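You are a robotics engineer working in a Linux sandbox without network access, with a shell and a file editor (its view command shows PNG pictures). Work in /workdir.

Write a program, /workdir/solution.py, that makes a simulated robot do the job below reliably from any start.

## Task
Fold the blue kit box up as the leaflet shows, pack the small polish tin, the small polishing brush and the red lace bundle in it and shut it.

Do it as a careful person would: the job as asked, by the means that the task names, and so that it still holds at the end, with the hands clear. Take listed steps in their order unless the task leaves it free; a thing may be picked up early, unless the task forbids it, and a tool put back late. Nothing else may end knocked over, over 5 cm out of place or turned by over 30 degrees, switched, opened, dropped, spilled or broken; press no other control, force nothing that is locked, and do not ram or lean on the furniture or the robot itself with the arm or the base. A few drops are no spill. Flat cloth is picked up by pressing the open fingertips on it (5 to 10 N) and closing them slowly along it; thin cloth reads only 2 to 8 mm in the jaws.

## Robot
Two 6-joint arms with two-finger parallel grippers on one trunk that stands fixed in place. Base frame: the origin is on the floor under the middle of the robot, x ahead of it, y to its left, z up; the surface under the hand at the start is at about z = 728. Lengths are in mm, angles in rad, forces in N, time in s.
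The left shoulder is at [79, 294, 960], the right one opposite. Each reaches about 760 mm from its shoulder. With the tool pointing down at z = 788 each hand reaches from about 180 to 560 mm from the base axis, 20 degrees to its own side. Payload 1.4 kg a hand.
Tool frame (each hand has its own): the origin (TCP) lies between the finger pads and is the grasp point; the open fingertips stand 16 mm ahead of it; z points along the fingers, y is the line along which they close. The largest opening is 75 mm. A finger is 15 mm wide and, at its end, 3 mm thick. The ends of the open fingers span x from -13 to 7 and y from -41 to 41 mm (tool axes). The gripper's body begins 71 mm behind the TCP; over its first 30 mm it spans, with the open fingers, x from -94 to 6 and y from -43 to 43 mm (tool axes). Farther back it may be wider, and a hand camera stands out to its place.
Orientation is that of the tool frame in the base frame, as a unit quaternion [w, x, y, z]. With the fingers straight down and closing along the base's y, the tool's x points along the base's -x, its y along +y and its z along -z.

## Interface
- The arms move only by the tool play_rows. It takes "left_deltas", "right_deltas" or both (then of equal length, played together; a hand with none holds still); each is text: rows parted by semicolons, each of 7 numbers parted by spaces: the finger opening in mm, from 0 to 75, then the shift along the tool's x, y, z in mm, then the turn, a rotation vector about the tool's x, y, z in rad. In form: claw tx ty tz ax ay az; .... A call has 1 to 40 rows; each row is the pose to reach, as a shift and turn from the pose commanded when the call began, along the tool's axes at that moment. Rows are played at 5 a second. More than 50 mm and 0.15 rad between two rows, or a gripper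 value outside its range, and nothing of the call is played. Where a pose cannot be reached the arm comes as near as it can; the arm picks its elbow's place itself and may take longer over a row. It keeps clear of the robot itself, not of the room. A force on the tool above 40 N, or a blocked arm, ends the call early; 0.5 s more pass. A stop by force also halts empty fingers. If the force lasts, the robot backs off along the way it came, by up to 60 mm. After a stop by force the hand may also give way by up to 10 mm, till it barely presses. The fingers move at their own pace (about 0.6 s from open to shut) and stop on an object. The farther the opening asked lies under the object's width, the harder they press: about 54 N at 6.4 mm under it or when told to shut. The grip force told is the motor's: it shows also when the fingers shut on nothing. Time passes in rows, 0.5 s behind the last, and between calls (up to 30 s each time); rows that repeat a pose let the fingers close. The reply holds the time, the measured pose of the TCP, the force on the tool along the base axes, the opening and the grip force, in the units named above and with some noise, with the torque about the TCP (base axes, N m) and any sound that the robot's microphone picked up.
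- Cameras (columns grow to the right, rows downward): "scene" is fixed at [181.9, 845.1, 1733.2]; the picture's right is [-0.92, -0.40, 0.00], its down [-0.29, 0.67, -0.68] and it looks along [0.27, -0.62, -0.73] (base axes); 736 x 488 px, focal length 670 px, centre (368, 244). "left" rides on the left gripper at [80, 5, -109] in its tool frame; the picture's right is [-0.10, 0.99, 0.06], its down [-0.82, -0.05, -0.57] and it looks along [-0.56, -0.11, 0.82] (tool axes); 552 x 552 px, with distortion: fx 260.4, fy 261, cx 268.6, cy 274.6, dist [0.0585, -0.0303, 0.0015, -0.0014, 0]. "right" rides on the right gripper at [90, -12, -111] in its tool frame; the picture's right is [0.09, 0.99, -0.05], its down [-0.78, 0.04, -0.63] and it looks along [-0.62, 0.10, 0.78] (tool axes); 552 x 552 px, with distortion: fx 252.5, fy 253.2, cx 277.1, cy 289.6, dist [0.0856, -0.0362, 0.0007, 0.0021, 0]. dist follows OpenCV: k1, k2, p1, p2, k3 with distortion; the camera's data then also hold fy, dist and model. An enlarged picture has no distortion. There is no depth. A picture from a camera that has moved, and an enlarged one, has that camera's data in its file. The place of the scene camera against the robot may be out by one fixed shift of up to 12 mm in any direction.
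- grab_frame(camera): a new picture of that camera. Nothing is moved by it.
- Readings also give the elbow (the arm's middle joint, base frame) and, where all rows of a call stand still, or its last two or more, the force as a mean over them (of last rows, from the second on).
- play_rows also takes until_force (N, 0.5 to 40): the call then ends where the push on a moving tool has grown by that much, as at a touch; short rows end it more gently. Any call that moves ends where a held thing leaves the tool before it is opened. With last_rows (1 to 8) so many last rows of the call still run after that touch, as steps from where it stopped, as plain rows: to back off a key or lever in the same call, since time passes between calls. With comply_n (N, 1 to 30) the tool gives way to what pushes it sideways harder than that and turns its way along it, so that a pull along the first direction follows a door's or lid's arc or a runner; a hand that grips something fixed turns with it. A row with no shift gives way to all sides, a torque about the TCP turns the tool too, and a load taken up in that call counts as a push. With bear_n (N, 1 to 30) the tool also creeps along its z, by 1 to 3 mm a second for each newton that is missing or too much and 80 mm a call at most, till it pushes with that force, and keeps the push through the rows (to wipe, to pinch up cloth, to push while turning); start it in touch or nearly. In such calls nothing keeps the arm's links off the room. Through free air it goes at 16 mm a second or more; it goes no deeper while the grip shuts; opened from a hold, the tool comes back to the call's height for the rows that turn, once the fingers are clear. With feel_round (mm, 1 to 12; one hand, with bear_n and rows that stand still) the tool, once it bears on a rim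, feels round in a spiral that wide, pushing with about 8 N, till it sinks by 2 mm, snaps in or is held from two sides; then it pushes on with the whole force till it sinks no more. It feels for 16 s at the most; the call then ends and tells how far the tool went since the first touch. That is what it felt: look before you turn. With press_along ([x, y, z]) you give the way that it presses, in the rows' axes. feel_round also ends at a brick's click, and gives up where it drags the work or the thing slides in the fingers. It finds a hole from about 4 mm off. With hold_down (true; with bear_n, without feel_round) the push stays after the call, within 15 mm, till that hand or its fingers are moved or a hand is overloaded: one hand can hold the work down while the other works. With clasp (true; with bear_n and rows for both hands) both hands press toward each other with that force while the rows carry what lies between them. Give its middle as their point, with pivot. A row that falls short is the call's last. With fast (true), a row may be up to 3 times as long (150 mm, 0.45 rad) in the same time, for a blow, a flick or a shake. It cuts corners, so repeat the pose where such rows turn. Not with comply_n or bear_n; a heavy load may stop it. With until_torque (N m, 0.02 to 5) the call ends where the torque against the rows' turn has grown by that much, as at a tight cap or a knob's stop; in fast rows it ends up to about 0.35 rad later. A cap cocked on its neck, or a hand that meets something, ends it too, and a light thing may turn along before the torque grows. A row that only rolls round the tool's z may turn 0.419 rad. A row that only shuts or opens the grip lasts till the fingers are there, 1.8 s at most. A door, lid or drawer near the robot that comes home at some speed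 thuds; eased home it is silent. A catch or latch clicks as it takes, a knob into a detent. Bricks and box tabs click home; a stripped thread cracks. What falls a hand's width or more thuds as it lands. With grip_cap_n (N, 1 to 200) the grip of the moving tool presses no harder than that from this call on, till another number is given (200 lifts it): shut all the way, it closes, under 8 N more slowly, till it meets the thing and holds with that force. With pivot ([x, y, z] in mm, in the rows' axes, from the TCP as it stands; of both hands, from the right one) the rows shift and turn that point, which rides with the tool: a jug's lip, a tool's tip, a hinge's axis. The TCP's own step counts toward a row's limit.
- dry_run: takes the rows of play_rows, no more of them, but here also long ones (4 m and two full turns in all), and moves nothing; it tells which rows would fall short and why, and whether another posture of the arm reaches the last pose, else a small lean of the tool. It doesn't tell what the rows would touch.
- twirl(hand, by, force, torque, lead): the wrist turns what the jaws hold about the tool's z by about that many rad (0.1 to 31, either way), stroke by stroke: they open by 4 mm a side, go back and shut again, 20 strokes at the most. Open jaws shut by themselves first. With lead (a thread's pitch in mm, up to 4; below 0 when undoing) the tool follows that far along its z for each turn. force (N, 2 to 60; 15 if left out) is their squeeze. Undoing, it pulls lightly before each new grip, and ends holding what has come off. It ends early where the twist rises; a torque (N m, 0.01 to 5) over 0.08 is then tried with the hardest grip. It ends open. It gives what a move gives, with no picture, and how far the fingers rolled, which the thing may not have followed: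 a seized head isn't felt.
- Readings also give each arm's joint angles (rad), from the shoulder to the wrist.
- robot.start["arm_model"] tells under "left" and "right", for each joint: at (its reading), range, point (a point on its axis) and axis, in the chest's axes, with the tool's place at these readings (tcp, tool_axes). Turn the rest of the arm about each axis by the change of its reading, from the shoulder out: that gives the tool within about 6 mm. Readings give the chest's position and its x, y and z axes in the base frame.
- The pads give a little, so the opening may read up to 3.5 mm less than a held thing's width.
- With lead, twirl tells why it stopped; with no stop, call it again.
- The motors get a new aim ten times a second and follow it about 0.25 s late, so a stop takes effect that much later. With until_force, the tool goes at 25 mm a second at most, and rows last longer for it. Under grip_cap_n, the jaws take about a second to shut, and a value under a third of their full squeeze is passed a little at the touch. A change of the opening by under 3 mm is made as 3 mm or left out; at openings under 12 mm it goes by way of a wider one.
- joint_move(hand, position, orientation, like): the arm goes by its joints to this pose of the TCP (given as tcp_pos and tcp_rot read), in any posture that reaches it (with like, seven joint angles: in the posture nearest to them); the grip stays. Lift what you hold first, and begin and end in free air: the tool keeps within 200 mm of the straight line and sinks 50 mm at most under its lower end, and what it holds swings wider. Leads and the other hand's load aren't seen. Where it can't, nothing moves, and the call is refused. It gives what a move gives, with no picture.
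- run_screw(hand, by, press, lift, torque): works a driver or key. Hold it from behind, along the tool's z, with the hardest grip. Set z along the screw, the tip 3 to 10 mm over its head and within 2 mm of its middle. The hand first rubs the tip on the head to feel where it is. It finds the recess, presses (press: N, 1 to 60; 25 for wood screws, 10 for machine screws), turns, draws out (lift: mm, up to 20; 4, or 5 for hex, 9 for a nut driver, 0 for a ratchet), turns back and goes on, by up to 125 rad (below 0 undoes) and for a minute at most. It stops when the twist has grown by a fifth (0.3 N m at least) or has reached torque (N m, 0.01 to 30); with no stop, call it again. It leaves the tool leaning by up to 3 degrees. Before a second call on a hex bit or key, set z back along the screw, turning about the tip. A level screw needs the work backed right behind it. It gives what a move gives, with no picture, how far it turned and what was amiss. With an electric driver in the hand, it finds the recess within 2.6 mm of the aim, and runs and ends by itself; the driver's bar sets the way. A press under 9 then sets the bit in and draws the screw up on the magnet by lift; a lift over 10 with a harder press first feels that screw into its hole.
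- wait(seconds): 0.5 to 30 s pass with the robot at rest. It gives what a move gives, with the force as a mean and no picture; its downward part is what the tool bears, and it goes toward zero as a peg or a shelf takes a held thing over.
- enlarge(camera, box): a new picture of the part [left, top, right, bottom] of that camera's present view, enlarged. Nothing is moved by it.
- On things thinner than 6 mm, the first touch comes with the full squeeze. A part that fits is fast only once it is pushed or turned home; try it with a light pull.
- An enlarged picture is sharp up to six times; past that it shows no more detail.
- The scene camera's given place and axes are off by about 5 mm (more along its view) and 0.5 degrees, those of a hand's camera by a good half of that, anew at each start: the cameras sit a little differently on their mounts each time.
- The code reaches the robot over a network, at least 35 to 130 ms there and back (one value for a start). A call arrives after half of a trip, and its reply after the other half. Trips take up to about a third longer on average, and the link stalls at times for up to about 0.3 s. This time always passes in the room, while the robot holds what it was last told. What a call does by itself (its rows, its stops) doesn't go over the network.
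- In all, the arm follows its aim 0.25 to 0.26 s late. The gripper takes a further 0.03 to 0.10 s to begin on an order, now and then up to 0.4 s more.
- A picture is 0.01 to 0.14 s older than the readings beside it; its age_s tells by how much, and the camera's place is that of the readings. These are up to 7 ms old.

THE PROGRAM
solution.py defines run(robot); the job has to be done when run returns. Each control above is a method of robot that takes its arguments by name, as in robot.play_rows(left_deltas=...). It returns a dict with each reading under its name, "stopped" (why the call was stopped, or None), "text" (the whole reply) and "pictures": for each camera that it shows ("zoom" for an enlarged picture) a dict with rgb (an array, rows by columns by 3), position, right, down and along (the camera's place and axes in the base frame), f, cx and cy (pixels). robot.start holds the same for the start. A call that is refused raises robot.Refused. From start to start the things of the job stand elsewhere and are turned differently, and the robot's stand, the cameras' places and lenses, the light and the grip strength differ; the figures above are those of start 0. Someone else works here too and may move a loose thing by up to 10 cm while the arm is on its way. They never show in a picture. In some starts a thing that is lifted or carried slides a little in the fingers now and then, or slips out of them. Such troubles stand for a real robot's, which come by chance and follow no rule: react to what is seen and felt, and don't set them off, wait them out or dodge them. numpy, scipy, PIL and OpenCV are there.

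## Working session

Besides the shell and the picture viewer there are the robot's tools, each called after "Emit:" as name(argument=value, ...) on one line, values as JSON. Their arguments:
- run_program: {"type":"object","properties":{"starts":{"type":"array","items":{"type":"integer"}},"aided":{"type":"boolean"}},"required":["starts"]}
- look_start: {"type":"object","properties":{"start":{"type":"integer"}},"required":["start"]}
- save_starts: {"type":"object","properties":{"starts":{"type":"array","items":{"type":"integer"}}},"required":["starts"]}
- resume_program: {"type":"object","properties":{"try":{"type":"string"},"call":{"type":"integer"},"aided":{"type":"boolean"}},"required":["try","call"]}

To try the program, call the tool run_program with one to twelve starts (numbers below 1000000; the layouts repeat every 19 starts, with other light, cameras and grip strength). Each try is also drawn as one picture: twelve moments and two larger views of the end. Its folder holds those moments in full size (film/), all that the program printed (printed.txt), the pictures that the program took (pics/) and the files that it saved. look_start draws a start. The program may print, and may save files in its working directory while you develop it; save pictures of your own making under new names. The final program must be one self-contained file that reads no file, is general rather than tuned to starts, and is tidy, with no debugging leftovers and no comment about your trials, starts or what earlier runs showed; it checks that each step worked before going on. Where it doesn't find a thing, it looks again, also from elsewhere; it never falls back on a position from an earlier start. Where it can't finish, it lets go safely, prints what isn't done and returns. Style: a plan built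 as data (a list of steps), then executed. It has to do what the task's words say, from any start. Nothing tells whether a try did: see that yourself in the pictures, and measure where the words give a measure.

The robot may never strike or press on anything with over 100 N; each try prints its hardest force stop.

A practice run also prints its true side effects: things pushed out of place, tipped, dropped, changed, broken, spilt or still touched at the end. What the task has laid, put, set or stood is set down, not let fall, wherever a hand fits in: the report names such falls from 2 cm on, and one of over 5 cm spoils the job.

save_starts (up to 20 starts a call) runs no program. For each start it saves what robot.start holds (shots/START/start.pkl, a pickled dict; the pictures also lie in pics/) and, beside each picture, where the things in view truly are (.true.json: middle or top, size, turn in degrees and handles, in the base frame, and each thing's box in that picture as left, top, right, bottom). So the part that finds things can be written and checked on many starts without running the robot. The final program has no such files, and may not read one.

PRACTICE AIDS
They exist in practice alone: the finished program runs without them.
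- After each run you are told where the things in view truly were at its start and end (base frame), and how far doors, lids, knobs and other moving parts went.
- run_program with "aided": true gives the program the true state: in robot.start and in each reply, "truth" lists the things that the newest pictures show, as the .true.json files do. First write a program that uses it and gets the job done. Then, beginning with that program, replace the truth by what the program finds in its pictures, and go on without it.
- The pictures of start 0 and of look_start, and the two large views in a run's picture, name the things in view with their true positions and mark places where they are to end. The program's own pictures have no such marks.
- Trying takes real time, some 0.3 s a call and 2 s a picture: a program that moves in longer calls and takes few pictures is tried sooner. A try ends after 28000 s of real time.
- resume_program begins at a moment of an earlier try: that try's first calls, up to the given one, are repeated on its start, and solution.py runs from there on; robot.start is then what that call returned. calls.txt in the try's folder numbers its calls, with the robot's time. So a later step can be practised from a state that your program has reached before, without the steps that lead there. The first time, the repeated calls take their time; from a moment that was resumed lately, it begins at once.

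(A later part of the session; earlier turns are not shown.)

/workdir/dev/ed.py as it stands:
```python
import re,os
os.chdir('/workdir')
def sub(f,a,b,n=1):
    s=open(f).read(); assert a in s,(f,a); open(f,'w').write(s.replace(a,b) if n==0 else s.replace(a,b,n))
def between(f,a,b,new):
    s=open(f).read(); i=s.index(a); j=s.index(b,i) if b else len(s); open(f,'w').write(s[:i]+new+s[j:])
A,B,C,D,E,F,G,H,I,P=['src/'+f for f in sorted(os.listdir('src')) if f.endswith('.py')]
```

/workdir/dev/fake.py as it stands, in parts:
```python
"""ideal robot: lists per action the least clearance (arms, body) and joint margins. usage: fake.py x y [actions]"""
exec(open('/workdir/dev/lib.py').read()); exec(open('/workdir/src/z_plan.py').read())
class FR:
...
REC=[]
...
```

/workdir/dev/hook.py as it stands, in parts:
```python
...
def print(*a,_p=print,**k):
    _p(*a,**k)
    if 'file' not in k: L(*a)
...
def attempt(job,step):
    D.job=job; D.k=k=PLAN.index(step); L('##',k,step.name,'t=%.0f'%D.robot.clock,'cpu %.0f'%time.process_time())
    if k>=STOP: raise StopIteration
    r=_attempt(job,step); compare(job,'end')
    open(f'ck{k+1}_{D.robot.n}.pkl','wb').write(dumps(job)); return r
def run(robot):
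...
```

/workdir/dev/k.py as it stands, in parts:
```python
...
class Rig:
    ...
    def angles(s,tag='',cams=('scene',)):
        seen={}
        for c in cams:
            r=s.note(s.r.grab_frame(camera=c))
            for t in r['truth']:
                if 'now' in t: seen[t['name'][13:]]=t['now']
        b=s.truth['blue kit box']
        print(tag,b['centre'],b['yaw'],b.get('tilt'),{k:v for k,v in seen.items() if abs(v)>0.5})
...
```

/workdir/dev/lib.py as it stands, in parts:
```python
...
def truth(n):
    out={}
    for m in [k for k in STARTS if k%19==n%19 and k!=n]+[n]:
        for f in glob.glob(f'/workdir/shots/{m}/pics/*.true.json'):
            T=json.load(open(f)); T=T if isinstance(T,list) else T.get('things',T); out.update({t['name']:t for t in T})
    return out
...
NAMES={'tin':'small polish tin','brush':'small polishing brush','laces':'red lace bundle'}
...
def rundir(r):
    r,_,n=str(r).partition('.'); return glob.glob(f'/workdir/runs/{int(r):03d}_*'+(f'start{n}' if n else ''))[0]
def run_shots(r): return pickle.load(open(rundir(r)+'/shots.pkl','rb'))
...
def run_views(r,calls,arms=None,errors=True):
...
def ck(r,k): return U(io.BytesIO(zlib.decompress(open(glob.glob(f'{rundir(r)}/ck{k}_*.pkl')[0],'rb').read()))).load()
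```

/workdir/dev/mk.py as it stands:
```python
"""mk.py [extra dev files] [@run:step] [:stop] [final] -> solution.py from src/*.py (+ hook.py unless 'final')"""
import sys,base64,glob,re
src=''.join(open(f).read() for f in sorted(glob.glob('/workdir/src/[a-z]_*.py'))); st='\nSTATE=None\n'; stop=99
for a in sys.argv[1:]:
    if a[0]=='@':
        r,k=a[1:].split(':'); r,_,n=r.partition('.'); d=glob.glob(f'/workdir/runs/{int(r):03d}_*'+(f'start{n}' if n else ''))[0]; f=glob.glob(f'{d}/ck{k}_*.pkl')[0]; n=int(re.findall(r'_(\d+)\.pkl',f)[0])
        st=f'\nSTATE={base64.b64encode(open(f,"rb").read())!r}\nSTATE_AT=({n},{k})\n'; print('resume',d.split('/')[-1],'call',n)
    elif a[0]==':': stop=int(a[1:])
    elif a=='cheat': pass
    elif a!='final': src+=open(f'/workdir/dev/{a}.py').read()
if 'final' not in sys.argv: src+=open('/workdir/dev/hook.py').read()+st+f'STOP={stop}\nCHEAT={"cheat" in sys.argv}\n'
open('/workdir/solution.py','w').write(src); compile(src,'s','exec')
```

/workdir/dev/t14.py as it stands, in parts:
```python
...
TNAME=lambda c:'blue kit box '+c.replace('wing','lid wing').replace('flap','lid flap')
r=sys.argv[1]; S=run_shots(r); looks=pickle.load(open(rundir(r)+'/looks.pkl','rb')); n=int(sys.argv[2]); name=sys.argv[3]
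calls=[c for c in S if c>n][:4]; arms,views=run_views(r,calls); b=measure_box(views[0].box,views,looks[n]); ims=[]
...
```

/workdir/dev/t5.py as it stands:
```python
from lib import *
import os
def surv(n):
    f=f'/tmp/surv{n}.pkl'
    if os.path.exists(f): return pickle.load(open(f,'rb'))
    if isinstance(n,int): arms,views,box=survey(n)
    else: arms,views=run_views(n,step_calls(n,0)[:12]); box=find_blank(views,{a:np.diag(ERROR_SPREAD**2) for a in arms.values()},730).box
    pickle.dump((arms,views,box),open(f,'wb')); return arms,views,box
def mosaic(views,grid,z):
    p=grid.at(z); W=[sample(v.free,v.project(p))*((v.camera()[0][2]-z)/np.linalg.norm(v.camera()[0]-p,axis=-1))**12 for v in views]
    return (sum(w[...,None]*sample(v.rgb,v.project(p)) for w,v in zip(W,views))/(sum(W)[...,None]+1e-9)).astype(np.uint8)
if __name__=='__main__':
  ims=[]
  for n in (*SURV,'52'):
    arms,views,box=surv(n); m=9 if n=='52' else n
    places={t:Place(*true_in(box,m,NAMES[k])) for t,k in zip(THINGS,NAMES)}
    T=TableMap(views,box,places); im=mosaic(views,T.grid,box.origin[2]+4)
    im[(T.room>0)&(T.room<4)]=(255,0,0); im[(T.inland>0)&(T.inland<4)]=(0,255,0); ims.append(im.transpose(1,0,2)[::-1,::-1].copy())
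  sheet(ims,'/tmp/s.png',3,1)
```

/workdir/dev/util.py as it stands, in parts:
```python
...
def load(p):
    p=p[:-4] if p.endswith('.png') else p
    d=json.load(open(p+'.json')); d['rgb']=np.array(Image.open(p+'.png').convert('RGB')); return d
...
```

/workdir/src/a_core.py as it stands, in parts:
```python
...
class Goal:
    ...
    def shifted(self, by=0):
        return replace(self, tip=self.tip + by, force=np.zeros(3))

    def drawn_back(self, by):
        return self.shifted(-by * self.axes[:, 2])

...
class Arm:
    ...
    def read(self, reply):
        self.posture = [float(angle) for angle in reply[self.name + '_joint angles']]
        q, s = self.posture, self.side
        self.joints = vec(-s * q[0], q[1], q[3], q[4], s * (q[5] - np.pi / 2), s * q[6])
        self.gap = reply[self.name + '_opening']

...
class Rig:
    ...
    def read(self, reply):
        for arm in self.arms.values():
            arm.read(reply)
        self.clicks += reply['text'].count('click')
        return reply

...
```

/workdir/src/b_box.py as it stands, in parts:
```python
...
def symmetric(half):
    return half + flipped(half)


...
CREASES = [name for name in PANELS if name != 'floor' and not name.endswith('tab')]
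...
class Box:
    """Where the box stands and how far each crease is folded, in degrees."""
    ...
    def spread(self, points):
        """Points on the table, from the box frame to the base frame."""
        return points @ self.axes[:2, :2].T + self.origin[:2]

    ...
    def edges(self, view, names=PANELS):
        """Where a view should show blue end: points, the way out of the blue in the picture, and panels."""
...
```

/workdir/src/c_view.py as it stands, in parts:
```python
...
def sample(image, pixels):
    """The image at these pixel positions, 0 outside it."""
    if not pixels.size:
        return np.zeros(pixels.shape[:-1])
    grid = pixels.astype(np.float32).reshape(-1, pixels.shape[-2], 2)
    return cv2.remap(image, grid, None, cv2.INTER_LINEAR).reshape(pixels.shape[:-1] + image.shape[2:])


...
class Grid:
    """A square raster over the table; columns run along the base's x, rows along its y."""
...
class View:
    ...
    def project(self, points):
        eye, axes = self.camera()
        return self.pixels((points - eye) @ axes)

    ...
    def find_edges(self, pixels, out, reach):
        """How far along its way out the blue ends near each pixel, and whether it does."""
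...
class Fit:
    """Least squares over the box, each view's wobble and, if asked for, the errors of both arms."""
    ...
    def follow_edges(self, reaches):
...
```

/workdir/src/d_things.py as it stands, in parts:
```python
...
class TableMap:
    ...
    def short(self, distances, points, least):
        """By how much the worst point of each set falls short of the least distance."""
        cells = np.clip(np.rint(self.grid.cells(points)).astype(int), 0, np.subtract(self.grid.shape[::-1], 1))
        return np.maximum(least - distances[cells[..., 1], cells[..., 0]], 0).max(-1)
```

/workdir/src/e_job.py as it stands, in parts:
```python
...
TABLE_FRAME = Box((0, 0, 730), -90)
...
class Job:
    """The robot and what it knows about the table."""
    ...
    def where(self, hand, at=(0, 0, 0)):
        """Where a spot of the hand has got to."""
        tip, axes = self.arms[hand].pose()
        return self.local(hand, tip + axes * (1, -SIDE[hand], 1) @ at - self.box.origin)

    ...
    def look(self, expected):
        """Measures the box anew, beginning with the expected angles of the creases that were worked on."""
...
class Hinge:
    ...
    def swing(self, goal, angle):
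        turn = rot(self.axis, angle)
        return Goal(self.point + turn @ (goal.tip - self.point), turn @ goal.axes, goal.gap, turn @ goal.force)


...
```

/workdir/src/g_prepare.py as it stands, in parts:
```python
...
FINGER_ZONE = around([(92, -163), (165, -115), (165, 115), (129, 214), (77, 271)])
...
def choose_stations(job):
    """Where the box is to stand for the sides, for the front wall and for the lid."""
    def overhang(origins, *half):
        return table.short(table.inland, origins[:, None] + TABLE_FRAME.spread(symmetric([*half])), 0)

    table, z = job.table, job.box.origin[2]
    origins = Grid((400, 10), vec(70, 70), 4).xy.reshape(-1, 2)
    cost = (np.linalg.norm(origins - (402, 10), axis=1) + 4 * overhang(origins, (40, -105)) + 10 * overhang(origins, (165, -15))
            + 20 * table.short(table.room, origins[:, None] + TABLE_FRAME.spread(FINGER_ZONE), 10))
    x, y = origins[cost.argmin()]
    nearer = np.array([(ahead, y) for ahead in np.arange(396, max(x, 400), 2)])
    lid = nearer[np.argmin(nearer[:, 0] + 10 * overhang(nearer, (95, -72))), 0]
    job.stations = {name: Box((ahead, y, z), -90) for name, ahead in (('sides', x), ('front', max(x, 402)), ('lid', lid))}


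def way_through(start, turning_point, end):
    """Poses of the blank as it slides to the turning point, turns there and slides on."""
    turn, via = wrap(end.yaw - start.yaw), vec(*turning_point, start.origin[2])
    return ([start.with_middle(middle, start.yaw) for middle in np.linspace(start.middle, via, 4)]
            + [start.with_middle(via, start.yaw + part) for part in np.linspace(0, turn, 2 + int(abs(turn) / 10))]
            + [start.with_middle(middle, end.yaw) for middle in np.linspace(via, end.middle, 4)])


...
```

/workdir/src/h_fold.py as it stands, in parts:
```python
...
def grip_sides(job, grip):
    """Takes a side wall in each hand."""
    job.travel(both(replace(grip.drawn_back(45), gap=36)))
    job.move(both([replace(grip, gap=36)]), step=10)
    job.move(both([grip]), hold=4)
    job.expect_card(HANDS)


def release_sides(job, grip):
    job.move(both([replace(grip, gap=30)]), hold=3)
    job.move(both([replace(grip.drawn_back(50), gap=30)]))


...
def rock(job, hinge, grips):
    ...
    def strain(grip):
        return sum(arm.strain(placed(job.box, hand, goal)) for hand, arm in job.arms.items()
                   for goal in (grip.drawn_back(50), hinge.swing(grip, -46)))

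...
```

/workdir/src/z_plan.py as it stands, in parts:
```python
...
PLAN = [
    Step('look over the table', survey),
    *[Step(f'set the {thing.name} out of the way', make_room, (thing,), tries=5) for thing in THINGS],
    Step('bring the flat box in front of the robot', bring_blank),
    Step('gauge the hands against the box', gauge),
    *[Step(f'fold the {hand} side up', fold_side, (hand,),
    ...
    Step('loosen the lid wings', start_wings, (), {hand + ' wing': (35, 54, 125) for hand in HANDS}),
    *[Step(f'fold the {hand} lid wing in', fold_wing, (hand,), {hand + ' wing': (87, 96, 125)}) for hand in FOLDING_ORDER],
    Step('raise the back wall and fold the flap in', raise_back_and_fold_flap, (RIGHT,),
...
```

View /workdir/pics/s.png

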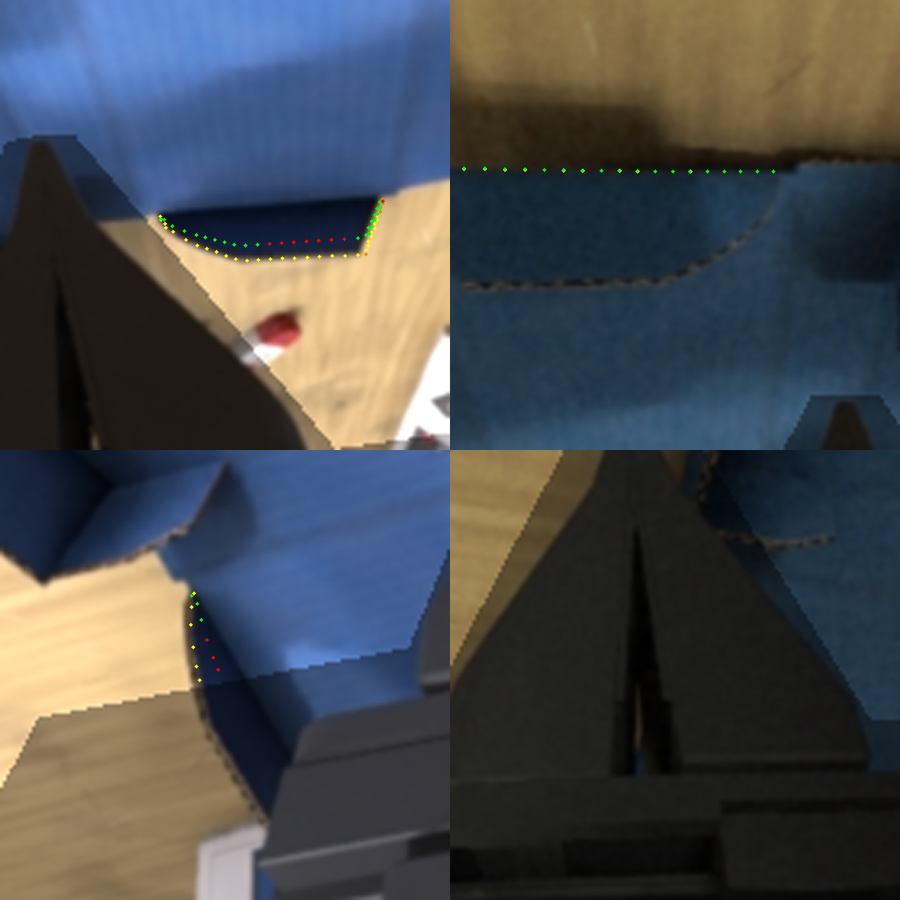

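```bash
cd /workdir; cat > /tmp/a.py <<'EOF'
import sys; sys.path.insert(0,'/workdir/dev')
exec(open('/workdir/dev/lib.py').read())
r='62.18'; S=run_shots(r); looks=pickle.load(open(rundir(r)+'/looks.pkl','rb')); n=424; name='right wing'
calls=[c for c in S if c>n][:4]; arms,views=run_views(r,calls); last=views[0].box
b=Box(last.origin,last.yaw,{**last.angles,**looks[n]})
f=Fit(b, views, [6, 6, .3, 3] + [10 if crease==name else 4 for crease in CREASES])
for reach in (10,7,5,3,3):
    v=views[0]; p,out,_=b.edges(v,[name]); m,ok=v.find_edges(v.project(p),out,reach); print(b.angles[name],np.where(ok,m,np.nan)); f.follow_edges([reach])
b.angles[name]=102; p,out,_=b.edges(v,[name]); px=v.project(p); k=12
L=(px[k]+out[k]*np.arange(-10,6)[:,None])[None]; np.set_printoptions(precision=2)
print(sample(v.blueness,L),sample(v.tint,L),sample(v.rgb,L)[0].T)
EOF
python3 /tmp/a.py
```

```text
96 [-2.8  nan -2.8 -2.4 -2.6 -2.  -2.  -2.  -1.6 -1.6 -2.2 -2.4 -2.1 -2.1 -2.  -1.7 -2.  -2.3 -2.1 -2.  -2.3 -2.3 -4.6 -1.5 -1.6 -1.4 -1.5 -1.3 -1.4 -1.2 -1.4 -1.1 -1.4 -1.2 -1.2 -1.1]
101.03514632812713 [-2.  -1.9 -2.  -1.2 -1.1 -1.1 -0.9 -0.6 -0.7 -1.  -1.2 -1.2 -1.4 -1.1 -1.1 -1.3 -1.5 -1.4 -1.2 -1.5 -1.6 -3.  -2.5 -2.7 -2.2 -2.6 -2.2 -2.5 -2.3 -2.5 -2.4 -2.6 -2.4 -2.9 -2.4]
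100.98929670152296 [-1.6 -1.6 -1.8 -1.1 -0.9 -0.9 -0.6 -0.5 -0.6 -0.7 -1.1 -1.  -1.1 -1.1 -1.1 -1.1 -1.2 -1.  -0.9 -1.3 -1.4 -3.3 -2.6 -3.  -2.4 -2.9 -2.3 -2.9 -2.2 -2.9 -2.4 -2.8 -2.5 -2.7 -2.4]
101.27865952301006 [-1.5 -1.5 -1.8 -1.1 -0.9 -1.  -0.7 -0.6 -0.6 -0.8 -1.1 -1.1 -1.2 -1.1 -0.8 -1.3 -1.3 -1.1 -1.1 -1.5 -1.5 -3.5 -2.7 -3.  -2.5 -3.  -2.4 -3.  -2.4 -3.  -2.4 -3.  -2.5 -2.9 -2.5]
101.10600770560954 [-1.5 -1.5 -1.9 -1.4 -1.1 -1.1 -0.9 -0.8 -0.9 -1.  -1.2 -1.5 -1.3 -1.1 -1.3 -1.5 -1.4 -1.1 -1.1 -1.5 -1.5 -3.5 -2.7 -3.  -2.6 -3.  -2.5 -3.  -2.5 -3.  -2.4 -3.  -2.5 -2.8 -2.5]
[[31.6  33.39 34.49 35.29 36.58 37.64 37.89 36.23 30.04 18.27  8.85  6.86  4.41  0.52 -1.48 -1.93]] [[ 1.24  1.25  1.27  1.28  1.26  1.21  1.17  1.12  0.95  0.52  0.17  0.08  0.04  0.01 -0.   -0.  ]] [[ 10.9   11.33  11.54  11.45  12.54  14.54  15.81  16.64  19.03  32.74  75.77 137.53 172.52 180.79 178.19 174.03]
 [ 19.57  20.8   21.47  21.76  23.06  24.81  25.85  25.62  24.99  32.02  65.82 119.02 148.9  154.86 151.66 147.74]
 [ 38.57  40.64  41.87  42.61  44.6   46.94  47.99  46.87  42.21  39.2   57.3   94.8  114.72 116.11 112.46 109.35]]
```

```bash
cd /workdir; cat > /tmp/e.py <<'EOF'
exec(open('/workdir/dev/ed.py').read())
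sub(H,"replace(grip.drawn_back(45), gap=36)","replace(grip.shifted(42 * Z), gap=36)")
sub(H,"replace(grip.drawn_back(50), gap=30)","replace(grip.shifted(42 * Z), gap=30)")
sub(H,"(grip.drawn_back(50), hinge.swing(grip, -46))","(grip, grip.shifted(42 * Z), hinge.swing(grip, -46))")
sub(P,"(87, 96, 125)","(87, 96, 135)")
EOF
python3 /tmp/e.py; cd dev; python3 fake.py 402 10 10 14; python3 fake.py 345 10 10 14;  python3 fake.py 425 -40;  python3 fake.py 402 60; tail -n 4 /tmp/o1 /tmp/o2
```

```text
10 loosen the back wall | 
14 loosen the front wall | rock:105 b14; rock:107 b14;
10 loosen the back wall | grip_s:74 b10; grip_s:75 b10; rock:105 b10 J4+0.03; rock:107 b10 J4+0.03; releas:80 b10; releas:81 b10;
14 loosen the front wall | rock:105 b14; rock:107 b14;
6 fold the right side up | 
7 fold the left side up | 
8 fold the right back ear in | 
9 fold the left back ear in | 
10 loosen the back wall | rock:105 J3+0.14; rock:107 J3+0.14;
11 move the tray to where the front wall can be worked | 
12 fold the right front ear in | 
13 fold the left front ear in | 
14 loosen the front wall | 
15 roll the front wall over and lock it | 
16 move the tray to where the lid can be worked | 
17 loosen the lid wings | 
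18 fold the right lid wing in | 
19 fold the left lid wing in | 
20 raise the back wall and fold the flap in | 
24 shut the lid | shut_l:48 J3+0.14; shut_l:63 J3+0.14;
6 fold the right side up | 
7 fold the left side up | 
8 fold the right back ear in | 
9 fold the left back ear in | 
10 loosen the back wall | 
11 move the tray to where the front wall can be worked | 
12 fold the right front ear in | 
13 fold the left front ear in | 
14 loosen the front wall | rock:105 b14; rock:107 b14;
15 roll the front wall over and lock it | roll_f:130 b11;
16 move the tray to where the lid can be worked | 
17 loosen the lid wings | start_:181 J3+0.14;
18 fold the right lid wing in | 
19 fold the left lid wing in | 
20 raise the back wall and fold the flap in | raise_:234 J3+0.14; raise_:235 J3+0.14;
24 shut the lid | 
==> /tmp/o1 <==
382 0.92 5s wt=83/70 iw=95/107 | moved 0.93 24s wt=84/70 iw=95/107 | wrong 0.91 4s wt=84/70 iw=95/107
401 0.92 11s fw=54/89 wt=55/70 iw=94/62 rfe=60/84 rw=108/93 lfe=60/85 | moved 0.66 32s fw=82/89 wt=83/70 iw=95/62 f=-12/0 rbe=56/89 rw=116/93 lbe=56/88 lw=104/54 | wrong 0.91 4s fw=53/89 wt=55/70 iw=94/62 rfe=60/84 rw=100/93 lfe=60/85
424 0.91 5s iw=94/62 rfe=64/84 rw=116/102 lfe=60/85 | moved 0.92 24s iw=94/62 rfe=64/84 rw=116/102 lfe=60/85 | wrong 0.94 3s iw=93/62 rfe=64/84 lfe=60/85
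446 0.94 5s iw=93/62 rfe=64/84 lfe=60/85 | moved 0.94 30s iw=93/62 rfe=60/84 lfe=57/85 | wrong 0.93 4s iw=93/62 rfe=64/84 lfe=60/85

==> /tmp/o2 <==
399 0.94 6s | moved 0.94 23s | wrong 0.94 2s
414 0.93 2s | moved 0.94 11s | wrong 0.94 2s
429 0.93 2s | moved 0.93 10s | wrong 0.93 2s
444 0.93 3s | moved 0.94 15s | wrong 0.93 6s
```

```bash
cd /workdir; ls runs/*/ck1_* | sed 's/runs.//; s/.ck1.*//' | tr '\n' ' '; cat dev/t10.py
```

```text
052_start9 054_start12 054_start9 062_start16 062_start18 062_start3 062_start5 from t5 import *
def planpic(job,views):
    T=job.table; im=mosaic(views,T.grid,job.box.origin[2]+4); c=lambda p:np.rint(T.grid.cells(p)).astype(np.int32)
    im[(T.room>0)&(T.room<4)]=(255,0,0); im[(T.inland>0)&(T.inland<4)]=(0,255,0)
    way=way_through(job.box,job.turning_point,job.stations['sides'])
    needed=T.away_from([b.spread(BLANK_ZONE) for b in way]+[b.spread(HAND_ZONE) for b in job.stations.values()]); im[(needed>0)&(needed<4)]=(255,255,0)
    cv2.polylines(im,[c(job.stations['sides'].spread(BLANK_ZONE))],True,(255,255,255))
    print(' st',[s.origin[:2] for s in job.stations.values()],'via',job.turning_point,'short',T.short(T.room,np.concatenate([b.spread(BLANK_ZONE) for b in way]),15))
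    for t in list(job.places):
        p=job.places[t]; cv2.polylines(im,[c(p.outline(t))],True,(0,255,255))
        if T.short(needed,p.outline(t),3):
            cost,g,q=choose_grip(job,t,parking_places(job,t,needed).get); print('  park',t.name,p.at,q.at,round(cost),g)
            job.places[t]=q; cv2.polylines(im,[c(q.outline(t))],True,(255,0,255)); cv2.line(im,tuple(c(p.at).tolist()),tuple(c(q.at).tolist()),(255,0,255))
    return im.transpose(1,0,2)[::-1,::-1].copy()
if __name__=='__main__':
  ims=[]
  for n in [int(a[1:]) if a[0]=='s' else a for a in sys.argv[1:]] or (*SURV,'52'):
    arms,views,box=surv(n); m=int(rundir(n).split('start')[-1]) if isinstance(n,str) else n; t0=time.time()
    job=Job.__new__(Job); job.arms=arms; job.box=box; job.places=find_things(THINGS,views,box)
    print(n,[(t.name,(job.places[t].at-true_in(box,m,NAMES[k])[0])[:2] if t in job.places else None) for t,k in zip((TIN,BRUSH,LACES),NAMES)])
    job.table=TableMap(views,box,job.places); choose_stations(job); choose_turning_point(job); ims.append(planpic(job,views))
  sheet(ims,'/tmp/s.png',3,1)
```

```bash
cd /workdir; cat > dev/t15.py <<'EOF'
import sys; sys.path.insert(0,'/workdir/dev'); __name__='x'
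exec(open('/workdir/dev/fake.py').read())
def worst(x,y,steps):
    job=Job(FR); job.box=Box((x,y,728),-90)
    for a in job.arms.values(): a.error=a.error*0
    job.look({}); REC.clear()
    for k,s in enumerate(PLAN):
        if k in steps: s.action(job,*s.arguments); job.look({})
        job.box.angles.update({c:v[1] for c,v in s.creases.items()})
    e=np.max([r[4] for r in REC],0)
    return 'b%3.0f J3%+.2f J%d%+.2f'%(min(r[3] for r in REC),e[2],np.argmax(e-9*(np.arange(6)==2))+1,np.delete(e,2).max())
for steps,xs in eval(sys.argv[1]):
    print(steps,'y -40,-20,0,20,40,60')
    for x in xs: print(x,' | '.join(worst(x,y,steps) for y in (-40,-20,0,20,40,60)),flush=True)
EOF
cd dev; python3 t15.py "[((6,7,8,9),(420,440)),((10,),(335,400,420)),((12,13,14,15),(395,410,430))]" > /tmp/o1 & python3 /workdir/dev/t15.py "[((17,18,19),(380,396,410)),((20,),(380,396,410)),((24,),(380,396,410))]" >/tmp/o2; wait; cat /tmp/o1 /tmp/o2
```

```text
(6, 7, 8, 9) y -40,-20,0,20,40,60
420 b136 J3-0.29 J4-0.26 | b136 J3-0.36 J4-0.31 | b136 J3-0.42 J4-0.32 | b136 J3-0.36 J4-0.31 | b136 J3-0.29 J4-0.26 | b136 J3-0.10 J4-0.17
440 b152 J3+0.14 J4-0.15 | b156 J3+0.14 J4-0.19 | b156 J3+0.10 J4-0.21 | b156 J3+0.14 J4-0.19 | b152 J3+0.14 J4-0.15 | b141 J3+0.14 J4+0.00
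(10,) y -40,-20,0,20,40,60
335 b  0 J3-0.38 J4+0.05 | b  0 J3-0.50 J4-0.00 | b  0 J3-0.60 J4-0.05 | b  0 J3-0.50 J4-0.00 | b  0 J3-0.38 J4+0.05 | b  0 J3-0.20 J4+0.13
400 b 41 J3-0.40 J4-0.17 | b 41 J3-0.52 J4-0.22 | b 41 J3-0.62 J4-0.26 | b 41 J3-0.52 J4-0.22 | b 41 J3-0.40 J4-0.17 | b 41 J3-0.24 J4-0.09
420 b 61 J3-0.01 J4+0.03 | b 61 J3-0.26 J4-0.09 | b 61 J3-0.40 J4-0.16 | b 61 J3-0.26 J4-0.09 | b 61 J3-0.01 J4+0.03 | b 61 J3+0.14 J4+0.10
(12, 13, 14, 15) y -40,-20,0,20,40,60
395 b  4 J3-0.37 J4-0.08 | b  4 J3-0.39 J4-0.12 | b  4 J3-0.42 J4-0.09 | b  4 J3-0.39 J4-0.12 | b  4 J3-0.37 J4-0.08 | b  4 J3-0.37 J6-0.08
410 b 19 J3-0.36 J4-0.10 | b 19 J3-0.45 J4-0.14 | b 19 J3-0.48 J4-0.18 | b 19 J3-0.45 J4-0.14 | b 19 J3-0.36 J4-0.10 | b 19 J3-0.35 J6-0.06
430 b 39 J3-0.18 J4-0.07 | b 39 J3-0.32 J4-0.10 | b 39 J3-0.33 J4-0.06 | b 39 J3-0.32 J4-0.10 | b 39 J3-0.18 J4-0.07 | b 39 J3-0.28 J6-0.04
466 0.96 6s iw=93/62 rfe=60/84 lfe=57/85 | moved 0.96 27s iw=93/62 rfe=60/84 lfe=56/85 | wrong 0.94 12s wt=49/54 iw=92/62 rfe=60/84 lfe=64/85
(17, 18, 19) y -40,-20,0,20,40,60
380 b131 J3-0.47 J4-0.44 | b131 J3-0.61 J4-0.45 | b131 J3-0.73 J4-0.45 | b131 J3-0.61 J4-0.45 | b131 J3-0.47 J4-0.44 | b131 J3-0.28 J4-0.42
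396 b143 J3-0.28 J4-0.39 | b143 J3-0.47 J4-0.40 | b143 J3-0.60 J4-0.40 | b143 J3-0.47 J4-0.40 | b143 J3-0.28 J4-0.39 | b141 J3+0.14 J4-0.36
410 b152 J3+0.06 J4-0.34 | b153 J3-0.29 J4-0.35 | b153 J3-0.46 J4-0.36 | b153 J3-0.29 J4-0.35 | b152 J3+0.06 J4-0.34 | b142 J3+0.14 J4-0.31
(20,) y -40,-20,0,20,40,60
380 b 99 J3-0.44 J4-0.44 | b 99 J3-0.47 J4-0.45 | b 99 J3-0.49 J4-0.45 | b 99 J3-0.45 J4-0.45 | b 99 J3-0.40 J4-0.44 | b 99 J3-0.34 J4-0.42
396 b115 J3-0.16 J4-0.39 | b114 J3-0.22 J4-0.40 | b114 J3-0.24 J4-0.40 | b114 J3-0.18 J4-0.40 | b114 J3-0.08 J4-0.39 | b114 J3+0.14 J4-0.37
410 b127 J3+0.14 J4-0.34 | b127 494 0.94 7s | moved 0.94 33s | wrong 0.94 6s
 J3+0.14 J4-0.35 | b127 J3+0.14 J4-0.34 | b127 J3+0.14 J4-0.31
(24,) y -40,-20,0,20,40,60
380 b 82 J3-0.32 J4-0.35 | b 82 J3-0.44 J4-0.39 | b 82 J3-0.53 J4-0.42 | b 82 J3-0.53 J4-0.43 | b 82 J3-0.54 J6-0.42 | b 82 J3-0.56 J6-0.28
396 b 98 J3+0.14 J4-0.14 | b 98 J3-0.20 J4-0.28 | b 98 J3-0.34 J4-0.33 | b 98 J3-0.44 J4-0.36 | b 98 J3-0.51 J4-0.37 | b 98 J3-0.57 J6-0.30
410 b112 J3+0.14 J4-0.15 | b112 J3+0.14 J4-0.13 | b112 J3-0.05 J4-0.22 | b112 J3-0.22 J4-0.26 | b112 J3-0.33 J4-0.29 | b112 J3-0.41 J6-0.30
```

```bash
cd /workdir; cat > /tmp/a.py <<'EOF'
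import sys; sys.path.insert(0,'/workdir/dev')
exec(open('/workdir/dev/lib.py').read())
for n in range(19):
    T=truth(n); print(n,[(k[:18],t.get('centre'),t.get('size')) for k,t in T.items() if not k.startswith('blue') and k not in NAMES.values()])
for r in '62.3','62.16','62.5','62.18','54.12':
    try: j=ck(r,1); print(r,[s.origin for s in j.stations.values()],j.turning_point)
    except Exception as e: print(r,e)
EOF
python3 /tmp/a.py | cut -c1-330; ls runs/062_start16 runs/062_start16/film
```

```text
0 [('shaped foam pad', [496.0, -303.0, 733.0], [178.0, 67.0, 10.0])]
1 []
2 [('shaped foam pad', [386.0, -492.0, 739.0], [178.0, 67.0, 10.0])]
3 []
4 [('shaped foam pad', [382.0, -323.0, 733.0], [178.0, 67.0, 10.0])]
5 [('shaped foam pad', [473.0, -217.0, 733.0], [178.0, 67.0, 10.0]), ('red lock pin', [392.0, -337.0, 737.0], [28.0, 65.0, 18.0])]
6 []
7 [('shaped foam pad', [455.0, -277.0, 734.0], [178.0, 67.0, 10.0])]
8 []
9 []
10 []
11 []
12 [('shaped foam pad', [464.0, -251.0, 735.0], [178.0, 67.0, 10.0])]
13 []
14 []
15 [('shaped foam pad', [389.0, -423.0, 743.0], [178.0, 67.0, 10.0])]
16 []
17 []
18 [('shaped foam pad', [434.0, -298.0, 736.0], [178.0, 67.0, 10.0])]
62.3 [array([334. , -28. , 730.4]), array([402. , -28. , 730.4]), array([396. , -28. , 730.4])] [337.9 -16.8]
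62.16 [array([354. ,  16. , 733.1]), array([402. ,  16. , 733.1]), array([396. ,  16. , 733.1])] [386.7  84. ]
62.5 [array([402. ,  16. , 729.6]), array([402. ,  16. , 729.6]), array([396. ,  16. , 729.6])] [461.7  96.3]
62.18 [array([402. ,   8. , 732.3]), array([402. ,   8. , 732.3]), array([396. ,   8. , 732.3])] [377.   52.2]
54.12 [array([402.,   8., 732.]), array([402.,   8., 732.]), array([396.,   8., 732.])] [438.6 104.5]
runs/062_start16:
calls.txt
ck1_18.pkl
ck2_26.pkl
ck3_26.pkl
ck4_26.pkl
ck5_93.pkl
ck6_114.pkl
ck7_151.pkl
ck8_188.pkl
ck9_239.pkl
film
film.png
log.txt
looks.pkl
pics
printed.txt
shots.pkl
solution.py

runs/062_start16/film:
00_0s.png
01_41s.png
02_62s.png
03_90s.png
04_111s.png
05_142s.png
06_170s.png
07_216s.png
08_255s.png
09_321s.png
10_380s.png
11_472s.png
```

View /workdir/runs/062_start16/film/11_472s.png

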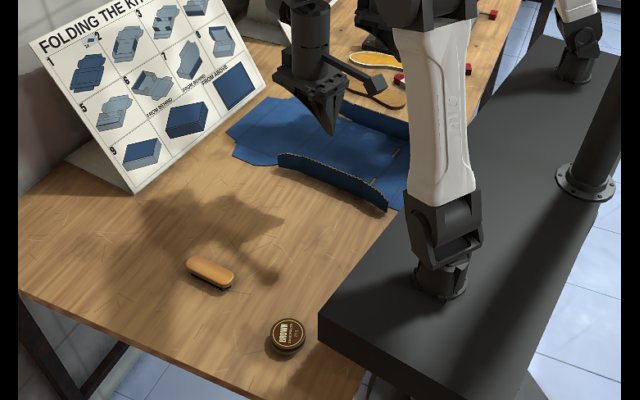

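```bash
cd /workdir; cat > /tmp/e.py <<'EOF'
exec(open('/workdir/dev/ed.py').read())
between(G,"    table, z = job.table, job.box.origin[2]\n    origins","def way_through",'''    table = job.table
    origins = Grid((382, 8), 46, 4).xy.reshape(-1, 2)
    crowding = 20 * table.short(table.room, origins[:, None] + TABLE_FRAME.spread(FINGER_ZONE), 10)
    stretch = np.maximum(origins[:, 0] + .35 * np.abs(origins[:, 1] - 10) - 388, 0)
    sides = origins[np.argmin(np.linalg.norm(origins - (406, 10), axis=1) + crowding + 4 * overhang(40, -105) + 10 * overhang(165, -15))]
    lid = origins[np.argmin(np.linalg.norm(origins - sides, axis=1) + crowding + 10 * stretch + 15 * overhang(95, -62))]
    spots = {'sides': sides, 'front': (max(sides[0], 406), sides[1]), 'lid': lid}
    job.stations = {name: Box((*spot, job.box.origin[2]), -90) for name, spot in spots.items()}


''')
sub(G,"""    def overhang(origins, *half):
        return table.short(table.inland, origins[:, None] + TABLE_FRAME.spread(symmetric([*half])), 0)""","""    def overhang(*corner):
        return table.short(table.inland, origins[:, None] + TABLE_FRAME.spread(symmetric([corner])), 0)""")
sub('dev/hook.py',"    open(f'ck{k+1}","    if k==0: L('  stations',[s.origin[:2] for s in job.stations.values()],job.turning_point)\n    open(f'ck{k+1}")
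EOF
python3 /tmp/e.py; cat > /tmp/a.py <<'EOF'
import sys; sys.path.insert(0,'/workdir/dev')
exec(open('/workdir/dev/lib.py').read())
for r in '62.3','62.16','62.5','62.18','54.12':
    j=ck(r,1); choose_stations(j); print(r,[s.origin for s in j.stations.values()],j.turning_point)
EOF
python3 /tmp/a.py; python3 dev/mk.py
```

```text
62.3 [array([336. , -26. , 730.4]), array([406. , -26. , 730.4]), array([336. , -26. , 730.4])] [337.9 -16.8]
62.16 [array([356. ,  14. , 733.1]), array([406. ,  14. , 733.1]), array([356. ,  14. , 733.1])] [386.7  84. ]
62.5 [array([404. ,  14. , 729.6]), array([406. ,  14. , 729.6]), array([384. ,  14. , 729.6])] [461.7  96.3]
62.18 [array([404. ,  10. , 732.3]), array([406. ,  10. , 732.3]), array([388. ,  10. , 732.3])] [377.   52.2]
54.12 [array([404.,  10., 732.]), array([406.,  10., 732.]), array([388.,  10., 732.])] [438.6 104.5]
```

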